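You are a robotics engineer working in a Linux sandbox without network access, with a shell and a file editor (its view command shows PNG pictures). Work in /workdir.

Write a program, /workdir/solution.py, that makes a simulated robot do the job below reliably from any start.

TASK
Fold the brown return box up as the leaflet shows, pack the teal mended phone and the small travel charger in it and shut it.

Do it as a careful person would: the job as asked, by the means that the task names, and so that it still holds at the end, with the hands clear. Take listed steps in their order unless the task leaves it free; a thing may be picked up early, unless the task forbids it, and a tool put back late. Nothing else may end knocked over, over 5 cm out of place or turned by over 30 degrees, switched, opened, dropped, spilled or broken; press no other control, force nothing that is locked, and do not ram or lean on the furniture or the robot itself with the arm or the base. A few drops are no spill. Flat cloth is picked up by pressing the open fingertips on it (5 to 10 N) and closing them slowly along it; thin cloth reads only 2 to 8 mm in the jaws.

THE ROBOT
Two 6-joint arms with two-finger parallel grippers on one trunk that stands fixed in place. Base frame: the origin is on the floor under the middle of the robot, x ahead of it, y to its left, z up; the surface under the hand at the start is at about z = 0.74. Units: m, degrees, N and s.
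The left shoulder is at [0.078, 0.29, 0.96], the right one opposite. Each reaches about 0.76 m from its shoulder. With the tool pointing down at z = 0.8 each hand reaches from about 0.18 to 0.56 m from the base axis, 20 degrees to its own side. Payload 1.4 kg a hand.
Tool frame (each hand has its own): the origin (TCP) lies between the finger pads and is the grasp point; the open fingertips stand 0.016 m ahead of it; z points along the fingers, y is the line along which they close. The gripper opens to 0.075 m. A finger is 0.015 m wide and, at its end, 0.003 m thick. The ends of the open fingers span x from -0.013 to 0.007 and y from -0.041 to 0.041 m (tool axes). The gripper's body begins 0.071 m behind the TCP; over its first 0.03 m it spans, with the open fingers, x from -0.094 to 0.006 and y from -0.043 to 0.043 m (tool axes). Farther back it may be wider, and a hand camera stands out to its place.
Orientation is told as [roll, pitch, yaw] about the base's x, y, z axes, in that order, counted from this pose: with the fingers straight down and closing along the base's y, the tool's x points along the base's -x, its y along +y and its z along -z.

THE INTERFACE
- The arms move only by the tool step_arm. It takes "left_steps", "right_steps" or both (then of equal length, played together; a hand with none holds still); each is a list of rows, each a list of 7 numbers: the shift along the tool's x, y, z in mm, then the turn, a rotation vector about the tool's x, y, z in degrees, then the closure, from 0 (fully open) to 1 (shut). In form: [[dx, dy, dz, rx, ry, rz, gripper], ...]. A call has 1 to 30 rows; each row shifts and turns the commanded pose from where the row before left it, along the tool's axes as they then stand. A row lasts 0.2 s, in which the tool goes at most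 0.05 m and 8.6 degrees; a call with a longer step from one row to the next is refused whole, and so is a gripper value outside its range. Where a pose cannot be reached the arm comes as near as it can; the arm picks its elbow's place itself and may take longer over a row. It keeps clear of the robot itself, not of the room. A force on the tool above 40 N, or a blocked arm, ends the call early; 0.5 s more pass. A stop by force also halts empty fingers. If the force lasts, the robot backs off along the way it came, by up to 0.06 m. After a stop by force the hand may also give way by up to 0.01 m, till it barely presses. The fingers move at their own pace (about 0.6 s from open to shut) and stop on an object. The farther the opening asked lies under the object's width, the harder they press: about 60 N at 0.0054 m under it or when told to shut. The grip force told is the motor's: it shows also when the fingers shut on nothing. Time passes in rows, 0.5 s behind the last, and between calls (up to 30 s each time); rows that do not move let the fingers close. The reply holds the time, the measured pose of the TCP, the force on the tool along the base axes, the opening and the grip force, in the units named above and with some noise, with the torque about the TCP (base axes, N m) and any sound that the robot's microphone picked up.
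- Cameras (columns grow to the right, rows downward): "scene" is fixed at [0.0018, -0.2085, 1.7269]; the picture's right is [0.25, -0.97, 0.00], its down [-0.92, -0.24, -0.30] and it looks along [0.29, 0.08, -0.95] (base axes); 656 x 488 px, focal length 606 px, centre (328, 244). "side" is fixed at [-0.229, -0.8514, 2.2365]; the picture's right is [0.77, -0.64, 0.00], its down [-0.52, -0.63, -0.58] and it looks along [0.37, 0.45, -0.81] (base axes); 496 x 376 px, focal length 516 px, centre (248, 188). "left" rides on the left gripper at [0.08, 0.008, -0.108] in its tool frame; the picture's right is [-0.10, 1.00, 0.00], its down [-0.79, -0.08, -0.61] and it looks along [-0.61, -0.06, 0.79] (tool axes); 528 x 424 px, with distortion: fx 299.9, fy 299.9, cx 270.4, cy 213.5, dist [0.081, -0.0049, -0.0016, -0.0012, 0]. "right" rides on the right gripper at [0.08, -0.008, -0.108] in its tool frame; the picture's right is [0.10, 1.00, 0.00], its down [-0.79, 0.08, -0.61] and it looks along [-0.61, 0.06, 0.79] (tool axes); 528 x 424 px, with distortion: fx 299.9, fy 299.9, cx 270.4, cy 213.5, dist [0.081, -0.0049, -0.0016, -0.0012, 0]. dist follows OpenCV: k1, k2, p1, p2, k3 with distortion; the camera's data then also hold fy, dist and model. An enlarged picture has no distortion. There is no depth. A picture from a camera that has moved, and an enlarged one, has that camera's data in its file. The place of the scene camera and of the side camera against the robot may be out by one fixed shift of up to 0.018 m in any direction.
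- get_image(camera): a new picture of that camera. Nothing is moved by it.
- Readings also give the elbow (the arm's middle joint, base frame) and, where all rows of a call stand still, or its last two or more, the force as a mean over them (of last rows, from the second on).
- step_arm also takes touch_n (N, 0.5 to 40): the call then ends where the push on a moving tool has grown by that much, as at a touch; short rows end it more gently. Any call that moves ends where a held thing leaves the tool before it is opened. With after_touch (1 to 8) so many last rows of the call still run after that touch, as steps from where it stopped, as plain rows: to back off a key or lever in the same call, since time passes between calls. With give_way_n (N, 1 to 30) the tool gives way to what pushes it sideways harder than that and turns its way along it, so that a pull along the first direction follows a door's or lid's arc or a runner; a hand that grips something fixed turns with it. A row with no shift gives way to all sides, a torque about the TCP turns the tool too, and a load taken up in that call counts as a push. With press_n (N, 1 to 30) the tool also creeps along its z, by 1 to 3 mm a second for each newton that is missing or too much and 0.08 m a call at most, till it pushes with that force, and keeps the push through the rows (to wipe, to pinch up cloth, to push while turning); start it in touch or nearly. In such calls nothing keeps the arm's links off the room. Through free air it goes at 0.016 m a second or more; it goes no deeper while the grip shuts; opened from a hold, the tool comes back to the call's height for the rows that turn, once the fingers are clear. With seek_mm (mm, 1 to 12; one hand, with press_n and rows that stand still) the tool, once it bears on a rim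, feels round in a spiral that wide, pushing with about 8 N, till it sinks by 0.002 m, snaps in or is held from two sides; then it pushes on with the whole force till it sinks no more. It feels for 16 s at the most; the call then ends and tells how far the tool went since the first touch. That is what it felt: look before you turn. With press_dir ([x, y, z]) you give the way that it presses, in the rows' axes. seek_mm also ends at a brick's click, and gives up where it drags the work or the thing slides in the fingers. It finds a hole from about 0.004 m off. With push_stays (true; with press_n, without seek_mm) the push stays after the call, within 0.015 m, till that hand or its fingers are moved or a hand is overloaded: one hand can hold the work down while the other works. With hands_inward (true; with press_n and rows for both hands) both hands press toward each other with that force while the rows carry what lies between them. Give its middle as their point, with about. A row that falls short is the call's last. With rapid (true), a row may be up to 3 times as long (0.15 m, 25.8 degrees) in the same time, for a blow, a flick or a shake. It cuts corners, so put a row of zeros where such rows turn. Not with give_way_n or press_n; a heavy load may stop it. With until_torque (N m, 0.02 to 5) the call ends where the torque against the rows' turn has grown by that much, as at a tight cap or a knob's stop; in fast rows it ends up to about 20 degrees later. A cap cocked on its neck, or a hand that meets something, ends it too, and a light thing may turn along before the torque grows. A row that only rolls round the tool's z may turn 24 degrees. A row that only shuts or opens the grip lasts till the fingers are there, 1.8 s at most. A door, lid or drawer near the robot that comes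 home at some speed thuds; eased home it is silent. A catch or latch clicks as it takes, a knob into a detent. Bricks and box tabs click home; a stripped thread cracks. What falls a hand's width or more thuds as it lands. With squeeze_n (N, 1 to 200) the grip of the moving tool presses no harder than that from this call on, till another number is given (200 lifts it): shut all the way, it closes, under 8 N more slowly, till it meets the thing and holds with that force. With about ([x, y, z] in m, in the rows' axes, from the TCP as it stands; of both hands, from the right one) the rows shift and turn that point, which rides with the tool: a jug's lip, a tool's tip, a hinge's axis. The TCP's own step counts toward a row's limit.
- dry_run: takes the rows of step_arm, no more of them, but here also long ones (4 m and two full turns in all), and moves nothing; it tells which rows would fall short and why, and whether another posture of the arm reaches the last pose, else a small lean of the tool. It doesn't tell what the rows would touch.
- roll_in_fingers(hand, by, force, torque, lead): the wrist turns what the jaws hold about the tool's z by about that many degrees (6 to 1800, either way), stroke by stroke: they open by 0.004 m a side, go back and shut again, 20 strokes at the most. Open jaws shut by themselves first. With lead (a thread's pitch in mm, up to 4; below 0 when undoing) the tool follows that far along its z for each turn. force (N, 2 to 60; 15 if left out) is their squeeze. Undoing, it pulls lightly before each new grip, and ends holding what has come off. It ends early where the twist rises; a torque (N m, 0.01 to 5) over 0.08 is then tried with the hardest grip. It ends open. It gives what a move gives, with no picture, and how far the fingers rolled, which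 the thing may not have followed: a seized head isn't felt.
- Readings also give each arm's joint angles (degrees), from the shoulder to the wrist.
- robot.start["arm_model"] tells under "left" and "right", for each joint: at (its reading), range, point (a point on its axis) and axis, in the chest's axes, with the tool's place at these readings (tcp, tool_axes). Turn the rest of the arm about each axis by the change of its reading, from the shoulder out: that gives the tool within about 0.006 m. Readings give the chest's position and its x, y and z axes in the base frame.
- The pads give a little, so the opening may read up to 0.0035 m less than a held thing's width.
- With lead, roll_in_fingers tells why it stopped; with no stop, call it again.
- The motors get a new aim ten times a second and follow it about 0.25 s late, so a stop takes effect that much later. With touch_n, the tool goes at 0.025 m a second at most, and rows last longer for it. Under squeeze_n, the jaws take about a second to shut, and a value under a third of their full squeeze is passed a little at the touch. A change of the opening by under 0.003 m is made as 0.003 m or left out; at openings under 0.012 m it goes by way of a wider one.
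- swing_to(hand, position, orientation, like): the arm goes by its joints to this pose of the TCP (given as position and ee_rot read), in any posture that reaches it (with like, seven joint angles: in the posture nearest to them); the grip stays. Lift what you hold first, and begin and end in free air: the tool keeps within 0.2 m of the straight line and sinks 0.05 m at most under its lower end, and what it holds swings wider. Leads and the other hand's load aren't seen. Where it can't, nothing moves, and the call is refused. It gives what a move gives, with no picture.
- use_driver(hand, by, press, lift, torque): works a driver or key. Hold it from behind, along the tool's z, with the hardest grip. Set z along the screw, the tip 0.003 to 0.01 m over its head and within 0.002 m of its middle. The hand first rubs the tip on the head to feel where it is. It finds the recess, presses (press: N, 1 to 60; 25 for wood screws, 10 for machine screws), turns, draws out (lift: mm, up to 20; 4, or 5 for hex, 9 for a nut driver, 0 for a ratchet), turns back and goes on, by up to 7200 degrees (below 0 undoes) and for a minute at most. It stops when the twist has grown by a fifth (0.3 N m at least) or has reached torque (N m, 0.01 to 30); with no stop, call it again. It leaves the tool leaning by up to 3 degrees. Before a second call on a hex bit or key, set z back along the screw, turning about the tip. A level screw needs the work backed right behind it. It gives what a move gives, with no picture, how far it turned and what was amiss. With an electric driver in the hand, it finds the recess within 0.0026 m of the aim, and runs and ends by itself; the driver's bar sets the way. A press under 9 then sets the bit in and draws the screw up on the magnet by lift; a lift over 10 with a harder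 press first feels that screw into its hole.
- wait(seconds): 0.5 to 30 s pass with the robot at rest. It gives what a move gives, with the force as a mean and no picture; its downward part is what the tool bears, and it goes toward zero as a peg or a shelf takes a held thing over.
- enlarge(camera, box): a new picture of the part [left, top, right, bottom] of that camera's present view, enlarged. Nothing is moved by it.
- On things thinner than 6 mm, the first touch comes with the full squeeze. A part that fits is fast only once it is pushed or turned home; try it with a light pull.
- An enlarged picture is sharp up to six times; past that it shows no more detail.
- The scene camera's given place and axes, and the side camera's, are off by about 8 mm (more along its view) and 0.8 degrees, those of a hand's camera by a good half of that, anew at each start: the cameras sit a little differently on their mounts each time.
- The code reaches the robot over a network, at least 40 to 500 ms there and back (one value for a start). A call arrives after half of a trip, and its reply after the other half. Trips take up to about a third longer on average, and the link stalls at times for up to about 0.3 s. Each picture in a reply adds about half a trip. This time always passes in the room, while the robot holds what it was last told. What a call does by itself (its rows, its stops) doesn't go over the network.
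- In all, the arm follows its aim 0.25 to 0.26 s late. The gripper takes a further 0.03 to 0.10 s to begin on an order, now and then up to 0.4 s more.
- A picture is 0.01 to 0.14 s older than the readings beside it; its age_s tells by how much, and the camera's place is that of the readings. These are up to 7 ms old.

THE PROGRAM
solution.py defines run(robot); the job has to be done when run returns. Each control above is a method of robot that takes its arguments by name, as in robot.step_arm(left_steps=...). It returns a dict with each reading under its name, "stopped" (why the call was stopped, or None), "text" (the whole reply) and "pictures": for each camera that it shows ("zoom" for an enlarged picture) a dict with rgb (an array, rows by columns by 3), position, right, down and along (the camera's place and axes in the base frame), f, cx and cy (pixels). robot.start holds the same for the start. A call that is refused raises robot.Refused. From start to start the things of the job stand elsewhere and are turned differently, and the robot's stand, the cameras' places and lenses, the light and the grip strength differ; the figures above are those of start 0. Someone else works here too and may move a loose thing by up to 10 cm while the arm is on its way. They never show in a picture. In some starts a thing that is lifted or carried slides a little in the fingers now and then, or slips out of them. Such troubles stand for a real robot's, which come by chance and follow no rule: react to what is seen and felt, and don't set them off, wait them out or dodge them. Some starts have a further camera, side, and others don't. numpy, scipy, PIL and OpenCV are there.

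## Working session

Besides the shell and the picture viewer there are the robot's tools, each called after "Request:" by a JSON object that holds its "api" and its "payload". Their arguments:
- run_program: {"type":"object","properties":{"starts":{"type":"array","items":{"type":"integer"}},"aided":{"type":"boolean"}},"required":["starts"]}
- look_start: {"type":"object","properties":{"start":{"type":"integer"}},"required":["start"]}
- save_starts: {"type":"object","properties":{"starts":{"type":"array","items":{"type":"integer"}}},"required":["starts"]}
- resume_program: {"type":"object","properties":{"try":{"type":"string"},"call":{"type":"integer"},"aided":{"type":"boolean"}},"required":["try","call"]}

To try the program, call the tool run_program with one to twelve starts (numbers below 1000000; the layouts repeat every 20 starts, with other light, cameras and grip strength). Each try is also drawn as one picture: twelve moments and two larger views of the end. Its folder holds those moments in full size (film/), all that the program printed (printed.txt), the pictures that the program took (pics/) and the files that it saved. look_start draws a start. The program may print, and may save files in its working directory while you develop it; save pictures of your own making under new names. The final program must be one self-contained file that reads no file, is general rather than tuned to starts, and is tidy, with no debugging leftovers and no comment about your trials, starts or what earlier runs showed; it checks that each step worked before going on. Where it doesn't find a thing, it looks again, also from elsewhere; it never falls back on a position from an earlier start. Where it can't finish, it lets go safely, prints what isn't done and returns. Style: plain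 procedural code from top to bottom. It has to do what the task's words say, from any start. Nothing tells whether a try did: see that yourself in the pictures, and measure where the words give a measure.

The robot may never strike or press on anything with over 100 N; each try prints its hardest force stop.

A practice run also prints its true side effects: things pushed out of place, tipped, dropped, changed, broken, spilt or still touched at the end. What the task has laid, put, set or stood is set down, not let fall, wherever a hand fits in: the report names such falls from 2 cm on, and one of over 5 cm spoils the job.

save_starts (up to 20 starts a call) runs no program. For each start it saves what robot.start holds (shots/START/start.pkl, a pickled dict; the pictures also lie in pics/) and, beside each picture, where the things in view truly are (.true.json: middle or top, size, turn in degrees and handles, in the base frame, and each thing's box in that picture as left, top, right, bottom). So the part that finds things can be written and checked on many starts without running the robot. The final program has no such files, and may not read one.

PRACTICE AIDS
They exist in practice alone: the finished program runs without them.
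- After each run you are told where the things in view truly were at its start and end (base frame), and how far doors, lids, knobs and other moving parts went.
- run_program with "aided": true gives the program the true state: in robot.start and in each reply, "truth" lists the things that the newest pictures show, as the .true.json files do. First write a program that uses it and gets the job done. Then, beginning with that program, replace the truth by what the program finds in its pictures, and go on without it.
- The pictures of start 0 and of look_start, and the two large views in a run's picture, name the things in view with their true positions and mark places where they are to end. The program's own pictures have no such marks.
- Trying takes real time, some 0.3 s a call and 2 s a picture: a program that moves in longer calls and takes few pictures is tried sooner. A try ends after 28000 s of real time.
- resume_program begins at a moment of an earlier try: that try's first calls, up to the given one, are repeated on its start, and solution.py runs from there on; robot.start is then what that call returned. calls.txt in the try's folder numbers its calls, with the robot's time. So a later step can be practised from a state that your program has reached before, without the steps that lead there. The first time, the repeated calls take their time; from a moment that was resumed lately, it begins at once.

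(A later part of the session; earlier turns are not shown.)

```bash
cd /workdir && cat src/f_fold.py
```

```text
# ---------------------------------------------------------------- the steps of the leaflet

def slide_path(start, end, about):
    """Box poses from one to the other, turning about a point of the box; the lid never sweeps across the board's middle."""
    turn = yaw_of(end) - yaw_of(start)
    a, b = carry(start, about), carry(end, about)
    n = int(max(abs(turn) / (4 * DEG), norm(b - a) / 0.008)) + 1
    return [frame(rz(yaw_of(start) + t * turn), a + t * (b - a)) @ frame(p=-np.asarray(about)) for t in np.linspace(0, 1, n + 1)]


def side_station(side):
    """Where the box lies along the board's left edge, with this side on the board and the other jutting over the edge."""
    return station(-90, 0.38, 0.06, 0.07) if side == "right" else station(90, 0.42, 0.1, 0.07)


def drag_by_slot(goal):
    """Slide one fingertip over the card till it drops into a slot, and draw the flat blank along by it."""
    width = 0.05
    sweep = [(-0.051, 0.006), (-0.051, 0.003)] + [(v, 0.001) for v in (-0.051, -0.051)] + [(v, 0) for v in np.linspace(-0.052, -0.064, 9)]
    lead = frame(rz(np.clip(yaw_of(goal) - yaw_of(S["box"]), -7 * DEG, 7 * DEG)), (0, -0.0556, 0)) @ frame(p=(0, 0.0556, 0))
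    way = slide_path(S["box"] @ frame(p=(0, -0.006, 0)), goal @ lead, (0, 0.04, 0))

    def plan(slot, camera, roll):
        R = tool((0, np.sin(roll), -np.cos(roll)), (camera, 0, 0))
        hold = frame(R, np.sign(roll) * np.array([0, np.cos(roll), np.sin(roll)]) * (width / 2 + 0.0012))
        return [S["box"] @ frame(p=(slot, v, z)) @ hold for v, z in sweep] + [B @ frame(p=(slot, -0.0556, -0.002)) @ hold for B in way]

    poses = best_of("left", (plan(slot, camera, roll * DEG) for roll in (8, -8, 15, -15, 22, -22) for slot in (0.045, -0.045) for camera in (1, -1)))
    come_to("left", poses[0], closure(width), within=0.001)
    pushes = [[(in_section(force), None)] for force in [(0, 0), (0, -1), (0, -2)] + [(-1.5, -2.5)] * 9]
    track("left", poses[1:len(sweep)], pushes, most=3)
    peek("slot", "left")
    S["box"] = goal
    drag = poses[len(sweep):]
    pushes = [[(2 * unit((B - A)[:3, 3]) - UP * 3, None)] for A, B in zip(poses[len(sweep) - 1:], drag)]
    track("left", drag, pushes, piece=len(drag), most=3, behind=0.005)
    unpin("left")
    withdraw("left")


def wall_holds():
    """Ways to hold the walls that stand by their faces, in the box's axes."""
    for side, s in SIDES.items():
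        name = side + " side"
        if S["angles"][name] > 45:
            point = carry(placed(name, np.eye(4)), (s * 0.1035, -0.005, 0))
            for lean in {max(S["angles"][name], 72), max(S["angles"][name], 84), 92}:
                down = -(flat_crease(name) @ frame(ry(-lean * DEG)))[:3, 0]
                for camera, aside in ((1, 0), (-1, 0), (-1, 18), (1, 10 if S["angles"]["back"] > 20 else 18)):
                    yield frame(rx(-camera * aside * DEG) @ tool(down, (0, camera, 0)), point)
    if S["angles"]["inner"] > 75:
        for way in (0, 180):
            for aside in (0, 15, 30):
                yield frame(leaning(way, aside, way), (0, -0.0581, 0.02))


def slide_box(goal, width=0.032):
    """Take the box by a standing wall and slide it toward the goal, as far as one hold allows."""
    way = slide_path(S["box"], goal, (0, 0, 0))
    options = []
    for hand in HANDS:
        for hold in wall_holds():
            poses = [drawn_back(way[0] @ hold, 0.035)] + [B @ hold for B in way]
            slacks = np.minimum.accumulate([slack(hand, T) for T in poses])
            count = (slacks > 5).sum()
            if count > 2:
                options.append((count, min(slacks[count - 1], 25), hand, poses[:count]))
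    for _, _, hand, poses in sorted(options, key=lambda o: o[:2], reverse=True):
        if is_clear(hand, poses):
            break
    else:
        raise GiveUp("no hand can take hold of the box")
    come_to(hand, poses[0], closure(width), 0.15)
    go(hand, poses[1], pace=0.012, within=0.0015)
    set_grip(hand, 1.0, rows=5, squeeze_n=25)
    S["box"] = way[len(poses) - 2]
    lifted = [shifted(T, UP * 0.007) for T in poses[1:]]
    for i in range(0, len(lifted), 6):
        follow(hand, lifted[i:i + 6])
        S["lag"] = max(S.get("lag", 0), norm((tip(hand) - S[hand]["goal"])[:3, 3]))
        if norm((tip(hand) - S[hand]["goal"])[:3, 3]) > 0.016 or S[hand]["width"] < 0.0008:
            raise GiveUp("the box does not come along")
    print("lag", round(S.pop("lag") * 1000), end=" ")
    follow(hand, line(lifted[-1], poses[-1], 0.003), rest=2)
    settle(hand, within=0.004)
    set_grip(hand, closure(width - 0.005), rows=3, squeeze_n=200)
    go(hand, drawn_back(tip(hand), 0.04), pace=0.012)
    withdraw(hand)


def is_at(goal, within, turn):
    off = inv(goal) @ S["box"]
    return norm(off[:2, 3]) < within and abs(yaw_of(off)) < turn * DEG


def bring_box(goal, within=0.008, turn=4):
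    until("move the box", lambda: is_at(goal, within, turn), lambda: slide_box(goal), 5)


def station(yaw, x, beyond, inside):
    """A pose of the box on the board: its turn, the x that suits the arms best, the least that its middle must lie
    beyond the board's near edge, and how far it lies inside the left edge."""
    return shifted(S["edge"] @ frame(rz(yaw * DEG), (max(x, S["near"] + beyond) - 0.4, -inside, 0)), UP * CARD / 2)


def tip_up(point, R):
    """Press what juts over the board's edge down to the table, so that the blank's other end rises."""
    T = touching(R, point, -UP)
    come_to("left", shifted(T, UP * 0.005), 1.0)
    follow("left", [shifted(T, -UP * z) for z in (-0.002, 0, 0.002, 0.004, 0.006, 0.007)], [[(-UP * f, None)] for f in (0, 0, 1, 2, 3, 4)], rest=2)


def under_side(name, R, floor):
    """The way on which shut fingertips come under a side's edge and down on the floor there (m from the board's top)."""
    steps = ((0.055, 0.004), (0.044, 0.001), (0.031, 0.001)) if floor else ((0.061, 0.004), (0.046, 0.0035), (0.031, 0.003))
    return [touching(R, carry(crease(name), (r, 0, floor + z - CARD / 2)), -UP) for r, z in steps + ((0.031, -0.001),)]


def slip_under(hand, way):
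    come_to(hand, way[0], 1.0)
    go(hand, way[1], way[2], pace=0.005)
    follow(hand, [way[3]] * 2, [[(-UP * f, None)] for f in (2, 4)], rest=1)


def raise_side(hand, name, R):
    """Turn a side up and well past upright, since it springs back."""
    H = crease(name)
    expect({}, (name,))
    fold_panel(hand, name, shifted(H, -H[:3, 0] * 0.001), R, 0.0395, 143)
    unpin(other(hand))
    for hand in HANDS:
        withdraw(hand)


def raise_inner_side(side):
    """Tip the blank over the board's edge, so that the right hand gets under the side that lies on the board."""
    name, far = side + " side", other(side) + " side"
    H = crease(name)
    out = heading(H[:3, 0])
    R, flat = leaning(out, 50, out - 90), S["angles"][name] < 20
    if flat:
        tip_up(carry(crease(far), (-0.009 if S["angles"][far] > 20 else 0.031, 0, CARD / 2)), leaning(out + 180, 5, out - 90))
        peek("tipped", "left")
    slip_under("right", under_side(name, R, 0))
    peek("under", "right")
    if flat:
        unpin("left")
    pin("left", carry(H, (-0.075, 0, CARD / 2)), leans_of("left", out + 180, (40, 30)), 22, H[:3, 0] * 4)
    peek("pinned", "left", "right")
    raise_side("right", name, R)


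def raise_outer_side(side):
    """The side that juts over the board's edge has room beneath it for the left hand's fingertips."""
    name = side + " side"
    H = crease(name)
    out, floor = heading(H[:3, 0]), -0.006 * (S["angles"][name] < 20)
    leans = (leaning(out + off, 54, out + off + 90) for off in (0, 10, 20, 30))
    way = best_of("left", (under_side(name, R, floor) + panel_way(H, R, 0.0395, 143, 58)[0] for R in leans), 12)
    pin("right", carry(H, (-0.08, -0.025 * np.sign(H[0, 1]), CARD / 2)), leans_of("right", out + 180, (42, 48)), 22, H[:3, 0] * 4)
    slip_under("left", way)
    peek("under", "left", "right")
    raise_side("left", name, way[0][:3, :3])


def fold_ear(side, end):
    """Sweep an ear round into the box with one finger, and pinch it against its side with the other, since it springs back."""
    name, wall = f"{side} {end} ear", side + " side"
    peak = 168 if end == "back" else 155
    angles = np.r_[np.arange(min(S["angles"][name], 50) - 16, peak - 2, 6), peak, peak, peak]
    widths = np.interp(angles, (0, 70, 105, 150, 168), (0.014, 0.05, 0.05, 0.028, 0.0105))
    out, rear = crease(wall)[:3, 0], heading(S["box"][:3, 1])
    hinges = [crease(name, angles={wall: np.interp(a, (0, 40), (S["angles"][wall], 80))}) for a in angles]
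    normals = [(H @ frame(ry(-a * DEG)))[:3, 2] for H, a in zip(hinges, angles)]

    def plan(lean, turn):
        poses = []
        for H, angle, width in zip(hinges, angles, widths):
            R = rot(np.cross(UP, out) * np.interp(angle, (30, 100), (lean, min(lean, 8))) * DEG)
            R = R @ leaning(rear, 32 if end == "back" else 20, rear + turn)
            radius = np.interp(angle, (40, 100), (0.037, 0.033))
            (T,), _ = arc(H, R, [angle], radius, -np.sign(H[2, 1]) * 0.002, np.interp(angle, (120, 168), (0.012, 0)))
            poses.append(shifted(T, R[:, 1] * np.sign(R[:, 1] @ out) * (width / 2 + 0.0012)))
        return [shifted(poses[0], normals[0] * (-0.014, -0.014, 0))] + poses

    start, *poses = best_of("left", (plan(lean, turn) for lean in (18, 10, 2, -6) for turn in (0, 15)))
    come_to("left", start, closure(widths[0]), 0.075, 0.003)
    peek(name + " start", "left", "right")
    pushes = [[(n * np.interp(a, (-5, 15, 130, 165), (0, 2, 2, 0)), None)] for a, n in zip(angles, normals)]
    expect({name: 0.54 * peak}, (name,), (wall,))
    track("left", poses, pushes, most=3, grips=[closure(w) for w in widths], behind=0.01)
    peek(name + " peak", "left")
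    back = np.nonzero(angles > 0.54 * peak - 12)[0][-4::-1]
    follow("left", [poses[i] for i in back], grip=[closure(w) for w in widths[back]])
    go("left", above(tip("left"), 0.06), pace=0.01)


def open_ears():
    return [(side, end) for end, least in (("back", 82), ("front", 71)) for side in SIDES if S["angles"][f"{side} {end} ear"] < least]


def fold_ears():
    ears = open_ears()
    for end, v in (("back", -82), ("front", -125)):
        sides = [side for side in SIDES if (side, end) in ears]
        if sides:
            pin("right", spot(0, v, 1.4), leans_of("right", heading(-S["box"][:3, 1]), (48, 55)), 20)
            for side in sides:
                fold_ear(side, end)
            withdraw("left")
            unpin("right")
    withdraw("right")


def side_hold(name, angle, lean=35, along=0.027):
    """The left hand's pose when it holds a side at this angle, leaning toward the lid."""
    P = crease(name) @ frame(ry(-angle * DEG))
    back = S["box"][:3, 1]
    fingers = -P[:3, 0] * np.cos(lean * DEG) - back * np.sin(lean * DEG)
    return frame(tool(fingers, back), P[:3, 3] + P[:3, 0] * 0.019 + back * along)


def hold_upright(name, leans):
    """Take a side between the left hand's fingers and hold it upright."""
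    def plan(first, lean):
        holds = [side_hold(name, angle, lean) for angle in np.linspace(max(S["angles"][name], first), 91, 5)]
        return [shifted(drawn_back(holds[0], 0.014), crease(name)[:3, :3] @ (0.008, 0, 0.03))] + holds

    poses = best_of("left", (plan(first, lean) for first in (74, 78, 82) for lean in leans))
    come_to("left", poses[0], closure(0.03), within=0.002)
    go("left", poses[1], pace=0.012, within=0.0015)
    set_grip("left", 1.0, rows=5, squeeze_n=40)
    follow("left", poses[2:], rest=2)
    settle("left")
    S["held"] = poses[-1]


def let_go():
    """Take the load off the left hand, open it and draw it back."""
    ease_off("left", [tip("left")] * 3)
    set_grip("left", closure(0.026))
    go("left", drawn_back(tip("left"), 0.045), pace=0.012)


def on_inner_wall(front, top, inner, radius):
    """A point (v, z in mm) of the inner wall at these crease angles, and the normal of the wall's inner face."""
    angles = np.cumsum([front, top, inner]) * DEG
    point = np.array([-61.6, 0]) + np.array([39.1, 7, radius]) @ np.c_[-np.cos(angles), np.sin(angles)]
    return point, np.array([np.sin(angles[2]), np.cos(angles[2])])


def at_front(point, lean, offset=0.0, along=-30):
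    """The right hand's pose, leaning outward, with the spot between its fingertips offset (mm) from this point."""
    out = heading(-S["box"][:3, 1])
    R = rot(np.cross(UP, toward(out)) * lean * DEG) @ leaning(out - 90, S["aside"], out - 90)
    across = S["box"][:3, :3] @ (0, np.cos(lean * DEG), np.sin(lean * DEG))
    return frame(R, spot(along, *point) + across * offset / 1000)


def in_section(vector):
    return S["box"][:3, :3] @ (0, *vector)


def lift_by_side(pitch):
    """With the left hand on a side, tilt the box so that its front (pitch below 0) or its lid comes off the board."""
    pivot = frame(S["box"][:3, :3], spot(0, -150 * np.sign(pitch)))
    go("left", pivot @ frame(rx(pitch * DEG)) @ inv(pivot) @ S["held"], pace=0.005, within=0.002)


def bear_down(force=12):
    way = line(tip("left"), S["held"], 0.005)
    follow("left", way + way[-1:] * 4, [[(-UP * f, None)] for f in np.r_[np.zeros(len(way)), np.arange(1, 5) * force / 4]], rest=1)


def astride(keys, counts):
    """The right hand's way with its inner fingertip on the inner wall and the other outside the front wall.
    Each key holds the three crease angles, the tip's radius (mm), and the hand's lean and opening (mm)."""
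    rows = np.vstack([keys[:1]] + [np.linspace(a, b, n + 1)[1:] for a, b, n in zip(keys, keys[1:], counts)])
    poses, pushes = [], []
    for *state, radius, lean, width in rows:
        point, normal = on_inner_wall(*state, radius)
        poses.append(at_front(point - normal * 2.2, lean, -width / 2 - 1))
        pushes.append([(in_section(normal) * 2.4, at_front(point - normal * 2.2, lean)[:3, 3])])
    return poses, pushes, [closure(row[5] / 1000) for row in rows]


def raise_front():
    """Push the front wall up against the held side's edge, and bend its top in over the ears."""
    S["aside"] = 15
    while S["aside"] < 30 and joint_slack("right", at_front((-53, 20), 0)) < 18:
        S["aside"] += 7.5
    print("aside", S["aside"], end=" ")
    lift_by_side(-5)
    low = 2 + 5 * np.sin(S["aside"] * DEG)
    come_to("right", at_front((-170, low + 2), 52), 1.0)
    go("right", at_front((-130, low), 52), pace=0.006)
    peek("under", "right")
    bear_down()
    poses, pushes, grips = astride([(8, 0, 0, 22, 52, 0), (48, 5, 5, 20, 50, 0), (80, 6, 5, 19, 42, 44), (90, 6, 5, 19, 38, 44)], (9, 8, 3))
    track("right", poses, pushes, grips=grips, most=4)


def bend_top():
    S["box"] = shifted(S["box"], S["box"][:3, 1] * ((tip("left") - S["held"])[:3, 3] @ S["box"][:3, 1]))
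    poses, pushes, _ = astride([(91, 6, 5, 19, 38, 44), (91, 16, 12, 19, 33, 44), (91, 58, 12, 19, 14, 44), (90, 72, 13, 19, 11, 44)], (3, 9, 3))
    S["push"] = 2.4 + turn_by_force("right", poses, pushes, 1.1, 11.6)


def roll_front():
    """Press the wall's top down over the ears, and squeeze the inner wall against the outer one."""
    poses, pushes, _ = astride([(90, 72, 13, 19, 11, 44), (90, 84, 14, 20, 10, 44)], (3,))
    turn_by_force("right", poses, pushes, S["push"] - 2.4, 15.6)
    ease_off("left", [tip("left")] * 2)
    go("left", shifted(tip("left"), -S["box"][:3, 0] * 0.012), pace=0.01)
    go("left", drawn_back(tip("left"), 0.06))
    peek("capped", "right")
    ckpt("capped")
    slope_down()


def slope_down():
    poses, pushes, grips = astride([(90, 86, 14, 20, 10, 44), (90, 94, 14, 21, 6, 31)], (3,))
    follow("right", poses[1:], [[(unit(way) * S["push"], point)] for (way, point), in pushes[1:]], grips[1:])
    low = at_front((-49, 3 + 6 * np.sin(S["aside"] * DEG)), 0)
    for force in (3, 6, 10, 15):
        way = line(tip("right"), low, 0.003)
        follow("right", way, [[(-UP * f, None)] for f in np.linspace(S["push"], force, len(way) + 1)[1:]], rest=1)
        if tip("right")[2, 3] < low[2, 3] + 0.002:
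            break
    peek("sloped", "right")
    ease_off("right", [frame(low[:3, :3], (*tip("right")[:2, 3], low[2, 3]))] * 2)
    for force in (25, 35, 45, 60):
        set_grip("right", 1.0, rows=8, squeeze_n=force)
        peek(f"squeeze {force} {S['right']['width'] * 1000:.1f}", "right")
        if S["right"]["width"] < 0.0105:
            break
        set_grip("right", closure(S["right"]["width"] + 0.004), squeeze_n=force)
    else:
        raise GiveUp("the inner wall does not go down")
    set_grip("right", closure(0.013), rows=4, squeeze_n=15)
    set_grip("right", 1.0, rows=6, squeeze_n=15)
    peek("squeezed", "right")


LOCKED = {"front": 90, "top": 89, "inner": 91, "left side": 89, "right side": 89, "left front ear": 90, "right front ear": 90}


def press_tabs_home():
    """While the right hand keeps the double wall shut, the left presses on its top till the tabs click into the slots."""
    held = tip("right")
    along = unit(np.cross(held[:3, 1], UP))
    along *= np.sign(along @ S["box"][:3, 0])
    middle = held[:3, 3] + along * ((S["box"][:3, 3] - held[:3, 3]) @ along)
    inward = np.cross(UP, along)
    for off in (0.0, -0.0025, 0.0025):
        if S["clicks"]:
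            return
        ridge = np.r_[(middle + along * 0.056 + inward * off)[:2], BOARD_Z + 0.0415]
        T = touching(leaning(heading(along) + 89, 48, heading(along) + 170), ridge, -UP)
        go("left", above(shifted(tip("left"), inward * 0.02), 0.085))
        travel("left", above(shifted(T, inward * 0.07), 0.085), grip=1.0)
        go("left", shifted(T, UP * 0.007), pace=0.015, within=0.0015)
        follow("left", line(tip("left"), T, 0.003) + [T] * 3, [[(-UP * f, None)] for f in np.linspace(0, 8, len(line(tip("left"), T, 0.003)) + 3)], rest=1)
        for hand, force in (("left", 16), ("left", 24), ("right", 7), ("left", 29), ("right", 13), ("left", 33), ("right", 18)):
            if tip("left")[2, 3] < T[2, 3] - 0.013 or S["clicks"] >= 2:
                break
            follow(hand, [T if hand == "left" else held] * 2, [[(-UP * force, None)]] * 2, rest=1)
            peek(f"press {hand} {force}", "left", "right")
        peek("snag0", "left", "right")
        ease_off("left", [tip("left")] * 4)
        set_grip("left", closure(0.006))
        go("left", shifted(tip("left"), UP * 0.012), shifted(tip("left"), inward * 0.075 + UP * 0.04), pace=0.01)
        ease_off("right", [held] * 2)
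        peek("snag1", "left", "right")


def push_side(name, along=0.044):
    """Push a side upright from outside with the left hand's shut fingers."""
    H = crease(name)
    back = heading(S["box"][:3, 1])
    sense = np.sign(H[:3, 1] @ S["box"][:3, 1])
    angles = np.r_[np.arange(50, 93, 6), 92, 92]
    poses = best_of("left", (arc(H, leaning(back, lean, camera), angles, 0.029, sense * along, 0.012)[0]
                             for lean in (44, 36) for camera in (back, back + 20, back + 45)))
    aside = S["box"][:3, 1] * 0.03
    go("left", above(shifted(tip("left"), aside), 0.075))
    travel("left", above(shifted(poses[0], aside), 0.075), grip=1.0)
    go("left", above(poses[0], 0.05), poses[0], pace=0.02, within=0.003)
    track("left", poses, [[(-H[:3, 0] * np.interp(a, (65, 80, 92), (0, 1.5, 1.5)), None)] for a in angles], most=2)


def fold_front():
    S["clicks"] = 0
    expect({}, ("front", "top", "inner"), *((f"{side} {part}",) for side in SIDES for part in ("side", "front ear")))
    hold_upright("right side", (35, 30))
    raise_front()
    ckpt("upright")
    finish_front()


def finish_front():
    bend_top()
    peek("raised", "right")
    let_go()
    push_side("left side")
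    peek("pushed", "right")
    ckpt("pushed")
    roll_front()
    ckpt("squeezed")
    lock_front()


def lock_front():
    press_tabs_home()
    S["angles"].update(LOCKED)
    if S["clicks"]:
        S["caught"], S["touched"] = set(LOCKED), []
    withdraw("left")
    release_front()


def press_front_again():
    """Take the double wall between the right hand's fingers once more, and press its tabs home."""
    expect({}, ("front",))
    come_to("right", at_front((-56.5, 8), 0), closure(0.03))
    set_grip("right", 1.0, rows=6, squeeze_n=20)
    lock_front()
```

```bash
cd /workdir && cat src/c_box.py src/e_cal.py src/i_run.py src/full.py src/g_lid.py
```

```text
# ---------------------------------------------------------------- the folding box

# Each panel's parent, the middle of its crease (mm) and the way in which it lies from there.
CREASES = {"front": ("base", (0, -61.6), (0, -1)), "top": ("front", (0, -100.7), (0, -1)), "inner": ("top", (0, -107.7), (0, -1)),
           "back": ("base", (0, 61.6), (0, 1)), "lid": ("back", (0, 100.5), (0, 1)), "flap": ("lid", (0, 213.6), (0, 1))}
SIDES = {"left": -1, "right": 1}
for side, s in SIDES.items():
    CREASES[side + " side"] = ("base", (s * 81.5, 0), (s, 0))
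    CREASES[side + " front ear"] = (side + " side", (s * 101.9, -58.1), (0, -1))
    CREASES[side + " back ear"] = (side + " side", (s * 101.9, 58.1), (0, 1))
    CREASES[side + " wing"] = ("lid", (s * 77, 160), (s, 0))


def other(side):
    return "left" if side == "right" else "right"


def flat_crease(name):
    _, middle, way = CREASES[name]
    return frame(rz(np.arctan2(way[1], way[0])), (middle[0] / 1000, middle[1] / 1000, 0))


def placed(name, box=None, angles=None):
    """The move that takes a panel from the flat blank's axes to where it is in the room."""
    box, angles = S["box"] if box is None else box, S["angles"] if angles is None else angles
    if name == "base":
        return box
    return crease(name, box, angles) @ frame(ry(-angles[name] * DEG)) @ inv(flat_crease(name))


def crease(name, box=None, angles=None):
    """A crease's frame: x where its panel would lie unfolded, y along it, z toward the inside of the box."""
    return placed(CREASES[name][0], box, angles) @ flat_crease(name)


def spot(u, v, z=0.0):
    return carry(S["box"], np.array([u, v, z]) / 1000)


def heading(v):
    return np.arctan2(v[1], v[0]) / DEG


# ---------------------------------------------------------------- getting one's bearings

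# Views of the blank for a hand camera: the hand's pitch, roll and turn (degrees), and the distance.
SURVEY = [(5, 0, 0, .36), (0, 0, 60, .3), (25, 25, 50, .26), (30, 0, 0, .2), (25, -25, -50, .26), (0, 0, -60, .28), (0, 0, 0, .22)]


def look_at_blank():
    return look_closely(carry(S["box"], np.c_[OUTLINE * 1.1, 0 * OUTLINE[:, 0]]))


def find_blank():
    for _ in range(3):
        S["scene"] = look("scene")
        _, S["box"] = search_blank(S["scene"])
        S["spells"].append(S["box"])
        if use_view(look_at_blank()):
            return calibrate()
        S["spells"].pop()
    raise Unfinished("the flat box is not to be seen")


def blank_has_stayed():
    fit = fit_blank(look_at_blank(), S["box"])
    if fit is None:
        return False
    moved = inv(S["scene_views"][-1]["seen"]) @ fit[0]
    shift = S["scene_views"][-1]["pose"][:3, :3] @ (fit[0] - S["scene_views"][-1]["seen"])[:3, 3]
    sight = unit(S["box"][:3, 3] - S["scene"]["pose"][:3, 3])
    return norm(np.cross(shift, sight)) < 0.002 and abs(yaw_of(moved)) < 1 * DEG


def survey(hand):
    middle = carry(S["box"], (0, 0.02, 0))
    way = np.arctan2(*(middle - ARM_FOOT[hand])[1::-1])
    for i, (pitch, roll, turn, distance) in enumerate(SURVEY):
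        turns = (rz(way) @ ry(-(pitch + more) * DEG) @ rx(roll * DEG) @ POINT_DOWN @ rz(turn * DEG) for more in range(0, 40, 5))
        T = next((T for T in (viewpoint(hand, middle, R, distance) for R in turns) if slack(hand, T) > 3), None)
        if T is not None:
            a, b = S[hand]["aim"], joints_for(hand, T)
            send({hand: list(np.linspace(a, b, int(np.abs(b - a).max() / (6 * DEG)) + 2)[1:]) + [b] * 2})
            if use_view(look(hand)) and len(S[hand]["views"]) == 1:
                calibrate()
    go(hand, shifted(tip(hand), UP * 0.08), park(hand))


def get_bearings():
    """Find the blank and the board's edge, and calibrate both arms on views of the blank."""
    S.update(spells=[], scene_views=[], errors=np.zeros(42), angles=dict.fromkeys(CREASES, 0.0), touched=[], caught=set())
    for hand in HANDS:
        swing(hand, park(hand))
    find_blank()
    for hand in HANDS:
        for _ in range(3):
            S[hand]["views"] = []
            survey(hand)
            if blank_has_stayed() and len(S[hand]["views"]) > 3:
                break
            print("   again", hand, len(S[hand]["views"]))
            S[hand]["views"] = []
            find_blank()
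        else:
            raise Unfinished(f"the {hand} hand's camera does not show the box")
    r = calibrate()
    S["calibrated"] = True
    S["edge"], S["near"] = find_board(S["scene"])
    if S["edge"] is None:
        S["edge"], S["near"] = find_board(look_closely(corners((250, 750), (-100, 400), (1000 * BOARD_Z,))))
    if S["edge"] is None:
        raise Unfinished("the board's edge is not to be seen")
    print("cal", round(np.sqrt((r ** 2).mean()), 2), round(np.abs(r).max(), 1), [(len(S[h]["views"]), len(S[h]["apexes"])) for h in HANDS], "edge", S["edge"][1, 3].round(3), round(yaw_of(S["edge"]) / DEG), S["near"].__round__(3))


# ---------------------------------------------------------------- the job

def bent(name, least):
    return lambda: S["angles"][name] >= least


def inner_side():
    """The side that lies on the board while the blank lies along its left edge."""
    return "right" if yaw_of(S["box"]) < 0 else "left"


def is_by_edge(goal):
    off = inv(goal) @ S["box"]
    return abs(off[0, 3]) < 0.017 and abs(off[1, 3]) < 0.03 and abs(yaw_of(off)) < 10 * DEG


def lay_by_edge():
    goal = side_station(inner_side())
    move = slide_box if max(S["angles"][side + " side"] for side in SIDES) > 45 else drag_by_slot
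    until("lay the blank by the board's edge", lambda: is_by_edge(goal), lambda: move(goal), 5)


def first_side():
    if S["angles"][inner_side() + " side"] < 20:
        lay_by_edge()
    raise_inner_side(inner_side())


def second_side():
    side = other(inner_side())
    if S["angles"][side + " side"] < 20 and carry(inv(S["edge"]), crease(side + " side")[:3, 3])[1] < -0.015:
        lay_by_edge()
    raise_outer_side(side)


def front_station():
    return station(0, 0.385, 0.05, max(0.072, S["edge"][1, 3] - 0.17))


def in_the_way():
    """The loose things that lie where the right hand has to come under the box's front."""
    places = {name: carry(inv(front_station()), S[name][:3, 3]) for name in SIZES if name in S}
    return [name for name, (u, v, _) in places.items() if u < 0.06 and v > -0.26]


def make_room():
    for name in SIZES:
        S[name] = locate(name)
    for name in in_the_way():
        shift_thing(name)


def ears():
    bring_box(front_station(), 0.02, 8)
    fold_ears()


def front():
    make_room()
    bring_box(front_station(), 0.015, 5)
    fold_front()


def back():
    bring_box(station(0, 0.345, 0.045, max(0.175, S["edge"][1, 3] - 0.09)), 0.015, 6)
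    raise_back()


def flap():
    bring_box(station(0, 0.345, 0.045, max(0.18, S["edge"][1, 3] - 0.09)), 0.02, 10)
    crease_flat("flap", "left", 0, (0, -12, -24), 120)


def wing(side):
    bring_box(station(90 - yaw_of(S["edge"]) / DEG, 0.48, 0.195, np.clip(S["edge"][1, 3] - 0.14, 0.13, 0.17)), 0.014, 5)
    crease_flat(side + " wing", other(side), 0.006, (0, -4 * SIDES[side]), 168)


def packing(name):
    bring_box(lid_station(), 0.02, 8)
    pack(name)
    S[name] = locate(name)


def lid():
    bring_box(lid_station(), 0.02, 8)
    shut_lid()


STEPS = [
    ("room", lambda: "charger" in S and not in_the_way(), make_room),
    ("first", lambda: S["angles"][inner_side() + " side"] > 60, first_side),
    ("second", lambda: min(S["angles"]["left side"], S["angles"]["right side"]) > 60, second_side),
    ("ears", lambda: not open_ears(), ears),
    ("front", bent("front", 84), front),
    ("tabs", lambda: "front" in S["caught"], press_front_again),
    ("back", bent("back", 25), back),
    ("flap", bent("flap", 42), flap),
    ("left wing", bent("left wing", 78), lambda: wing("left")),
    ("right wing", bent("right wing", 78), lambda: wing("right")),
    ("phone", lambda: is_packed("phone"), lambda: packing("phone")),
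    ("charger", lambda: is_packed("charger"), lambda: packing("charger")),
    ("lid", lambda: S["angles"]["back"] + S["angles"]["lid"] > 173, lid)]


def job(first=None, last=None, tries=3):
    names = [s[0] for s in STEPS]
    try:
        for what, done, step in STEPS[names.index(first) if first else 0:names.index(last) + 1 if last else None]:
            S["trace"] = S.get("traces", {}).get(what)
            until(what, done, step, tries)
            ckpt(what.replace(" ", "_"))
    except Unfinished as trouble:
        print("NOT DONE:", trouble)


def run(robot):
    begin(Counted(robot))
    get_bearings()
    gauge()
    ckpt("cal")
    S["peeks"] = ["blocked", "snag", "rocked", "let go"]
    S["mute"] = ["back ear", "inner"]
    S["tofile"] = True
    S["traces"] = {"left wing": "polar", "right wing": "polar", "lid": "left"}
    S["watch"] = ["back", "lid", "wing"]
    job()


def tray_lifted(angle):
    """The move that turns the tray up about the back crease."""
    return crease("back") @ frame(ry(angle * DEG)) @ inv(crease("back"))


def take_front(height, lift=0):
    """Take the finished front wall between the right hand's fingers, in a way that lets them lift it by this angle."""
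    holds = (S["box"] @ frame(leaning(180, aside, 180), (along, -0.0581, height)) for along in (0, 0.03, -0.03) for aside in (15, 25, 35, 0))
    hold, _ = best_of("right", ([hold, tray_lifted(lift) @ hold] for hold in holds), 10)
    come_to("right", hold, closure(0.026))
    set_grip("right", 1.0, rows=5, squeeze_n=30)
    return hold


def release_front():
    ease_off("right", [tip("right")] * 2)
    set_grip("right", closure(0.022), squeeze_n=200)
    withdraw("right")


def raise_back():
    """Break the back crease by lifting the tray while the back wall is pinned, then swing that wall upright with the lid on it."""
    hold = take_front(0.02, 12)
    H = crease("back")
    out = heading(H[:3, 0])
    expect({"back": 38}, ("back", "lid"))
    pin("left", spot(22, 75, 1.4), leans_of("left", out, (50, 45)), 22)
    lifts = [tray_lifted(angle) @ hold for angle in np.linspace(0, 25, 12)]
    track("right", lifts, [[(UP * min(i, 2), None)] for i in range(len(lifts))], most=4)
    peek("broken", "left", "right")
    ease_off("right", lifts[::-1])
    unpin("left")
    follow("right", lifts[:1] * 3, [[(-UP * 4, None)]] * 3)
    peek("unpinned", "left", "right")
    angles, radii = np.r_[np.arange(2, 105, 3), 104], np.r_[np.linspace(0.172, 0.14, 20), [0.14] * 16]
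    start, *poses = best_of("left", ([touching(R, carry(H, (0.205, 0, 0.001)), -UP)] + arc(H, R, angles, radii)[0]
                                     for R in leans_of("left", out, (52, 45))))
    come_to("left", start, 1.0)
    go("left", poses[0], pace=0.008)
    follow("left", poses[1:], rest=2)
    peek("back up", "left", "right")
    follow("left", poses[:11:-1])
    go("left", drawn_back(tip("left"), 0.06))
    release_front()
    withdraw("left")


def crease_flat(name, folder, along, turns, peak):
    """Rock the box onto its lid, so that a wing or the flap comes down on one hand's fingertips, and fold that flat."""
    pinner, sense = other(folder), -SIDES[folder]
    H = crease(name, angles={**S["angles"], "back": 0, "lid": 0})
    along *= np.sign(H[:3, 1] @ S["box"][:3, 1])
    out = heading(H[:3, 0])

    def plan(R):
        under = touching(R, carry(H, (0.011, along, -CARD / 2)), -UP)
        return [shifted(drawn_back(under, 0.03), H[:3, 0] * 0.01), under] + panel_way(H, R, 0.0315, peak, 22, along)[0]

    start, under, *_ = best_of(folder, (plan(leaning(out + off, 50, out + off + sense * camera)) for off in turns for camera in (95, 80, 65)), 3)
    come_to(folder, start, 1.0, 0.14, 0.004)
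    go(folder, under, pace=0.012, within=0.0015)

    def rocking(R):
        panels = [crease("back") @ frame(ry(-angle * DEG)) for angle in np.linspace(S["angles"]["back"] + 14, 0, 16)]
        return [touching(R, carry(P, (0.102 if name == "flap" else 0.114, 0, CARD / 2)), -P[:3, 2]) for P in panels]

    rock = best_of(pinner, map(rocking, leans_of(pinner, out + 180, (31, 36))), 3)
    come_to(pinner, rock[0], 1.0, 0.14)
    forces = np.r_[np.zeros(len(rock) - 3), np.linspace(1, 20, 8)]
    try:
        follow(pinner, rock + rock[-1:] * 5, [[(-UP * f + H[:3, 0] * min(f, 2), None)] for f in forces], rest=2)
        peek("rocked", folder, pinner)
        slid = H[:3, 0] * 0.002 - UP * 0.0015 * (name != "flap")
        expect({}, ("back", "lid"), (name,))
        fold_panel(folder, name, shifted(H, slid), under[:3, :3], 0.0315, peak, along)
        unpin(pinner)
        follow(pinner, rock[-5::-1])
        for hand in (pinner, folder):
            withdraw(hand)
    finally:
        clear_hands()
        rock_back()


def rock_back():
    """The box may stay on its lid: nudge the tray's front down. A box that lies level is not touched."""
    hinge = S["box"] @ frame(p=(0, 0.0616, 0))
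    way = [carry(hinge @ frame(rx(-tilt * DEG)), (0, -0.126, 0.016)) for tilt in np.linspace(58, 24, 9)]
    way += [way[-1] - S["box"][:3, 1] * out for out in (0.008, 0.016, 0.024, 0.032)]
    hand = "right" if S["box"][1, 3] < 0.05 or abs(yaw_of(S["box"])) < 45 * DEG else "left"
    home = heading(ARM_FOOT[hand] - way[-1])
    poses = best_of(hand, ([frame(leaning(home, tilt, home), point) for point in way] for tilt in (0, 10, 20, 30)))
    come_to(hand, poses[0], 1.0, 0.16, 0.004)
    peek("rock1", hand)
    follow(hand, poses[1:], rest=1)
    peek("rock2", hand)
    withdraw(hand)


def on_corner(back, lid, lean, width, depth):
    """The left hand's pose astride the lid's front corner, with its rear fingertip this far down the lid's outer face."""
    P = placed("lid", angles={"back": back, "lid": lid})
    rear = heading(S["box"][:3, 1])
    R = leaning(rear, lean, rear + 90) @ ry(-np.interp(lean, (-30, 50), (22, 10)) * DEG)
    return frame(R, carry(P, (0.01, 0.215 - depth, -CARD / 2 - 0.0005)) - R[:, 1] * np.sign(R[:, 1] @ S["box"][:3, 1]) * width / 2)


def lid_way(keys, counts):
    """Each key holds the back wall's and the lid's crease angles, the hand's lean, its opening and depth (mm), and its push."""
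    rows = np.vstack([keys[:1]] + [np.linspace(a, b, n + 1)[1:] for a, b, n in zip(keys, keys[1:], counts)])
    return ([on_corner(*row[:3], *row[3:5] / 1000) for row in rows], [[(in_section(row[5:]), None)] for row in rows],
            [closure(row[3] / 1000) for row in rows])


def lid_station():
    return station(-6 - yaw_of(S["edge"]) / DEG, 0.35, 0.05, np.clip(S["edge"][1, 3] - 0.11, 0.07, 0.215))


def shut_lid():
    """Swing the lid over with the left hand astride its corner; the front finger bends the flap in behind the front wall."""
    take_front(0.026)
    poses, pushes, grips = lid_way([(30, 3, 52, 50, 14, 0, 0), (42, 5, 52, 50, 14, 0, 0), (70, 8, 52, 46, 14, -1.3, 0.5),
                                    (86, 10, 50, 40, 18, -2, -1), (89, 17, 42, 35, 22, -1.5, -3)], (3, 7, 5, 4))
    come_to("left", drawn_back(poses[0], 0.03), closure(0.05), 0.16)
    expect({"back": 88, "lid": 92, "flap": 86}, ("back", "lid"))
    track("left", poses, pushes, grips=grips, most=3)
    release_front()
    upright, seated, tucked = (89, 17, 42, 35, 22, -1.5, -3), (77, 79, -24, 35, 22, 1.5, -1.5), (80, 88, -36, 24, 22, 1, -2)
    for keys, counts in (([upright, (89, 40, 0, 35, 22, -1, -2.5), (88, 60, -14, 35, 22, 0, -2), seated], (9, 6, 6)),
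                         ([seated, (77, 79, -24, 24, 22, 1.5, -1.5), tucked], (3, 6)),
                         ([tucked, (82, 88, -10, 27, 22, 0, -3), (86, 89, 8, 28, 22, 0, -5), (90, 90, 12, 28, 22, -1, -8),
                           (90, 90, 12, 28, 22, -1, -14)], (6, 3, 3, 3))):
        poses, pushes, grips = lid_way(keys, counts)
        track("left", poses[1:], pushes[1:], grips=grips[1:], most=3)
    T = tip("left")
    ease_off("left", [shifted(T, UP * z) for z in (0.001, 0.001, 0.002, 0.003)])
    go("left", shifted(T, UP * 0.03), pace=0.006)
    peek("let go", "left")
    withdraw("left")
```

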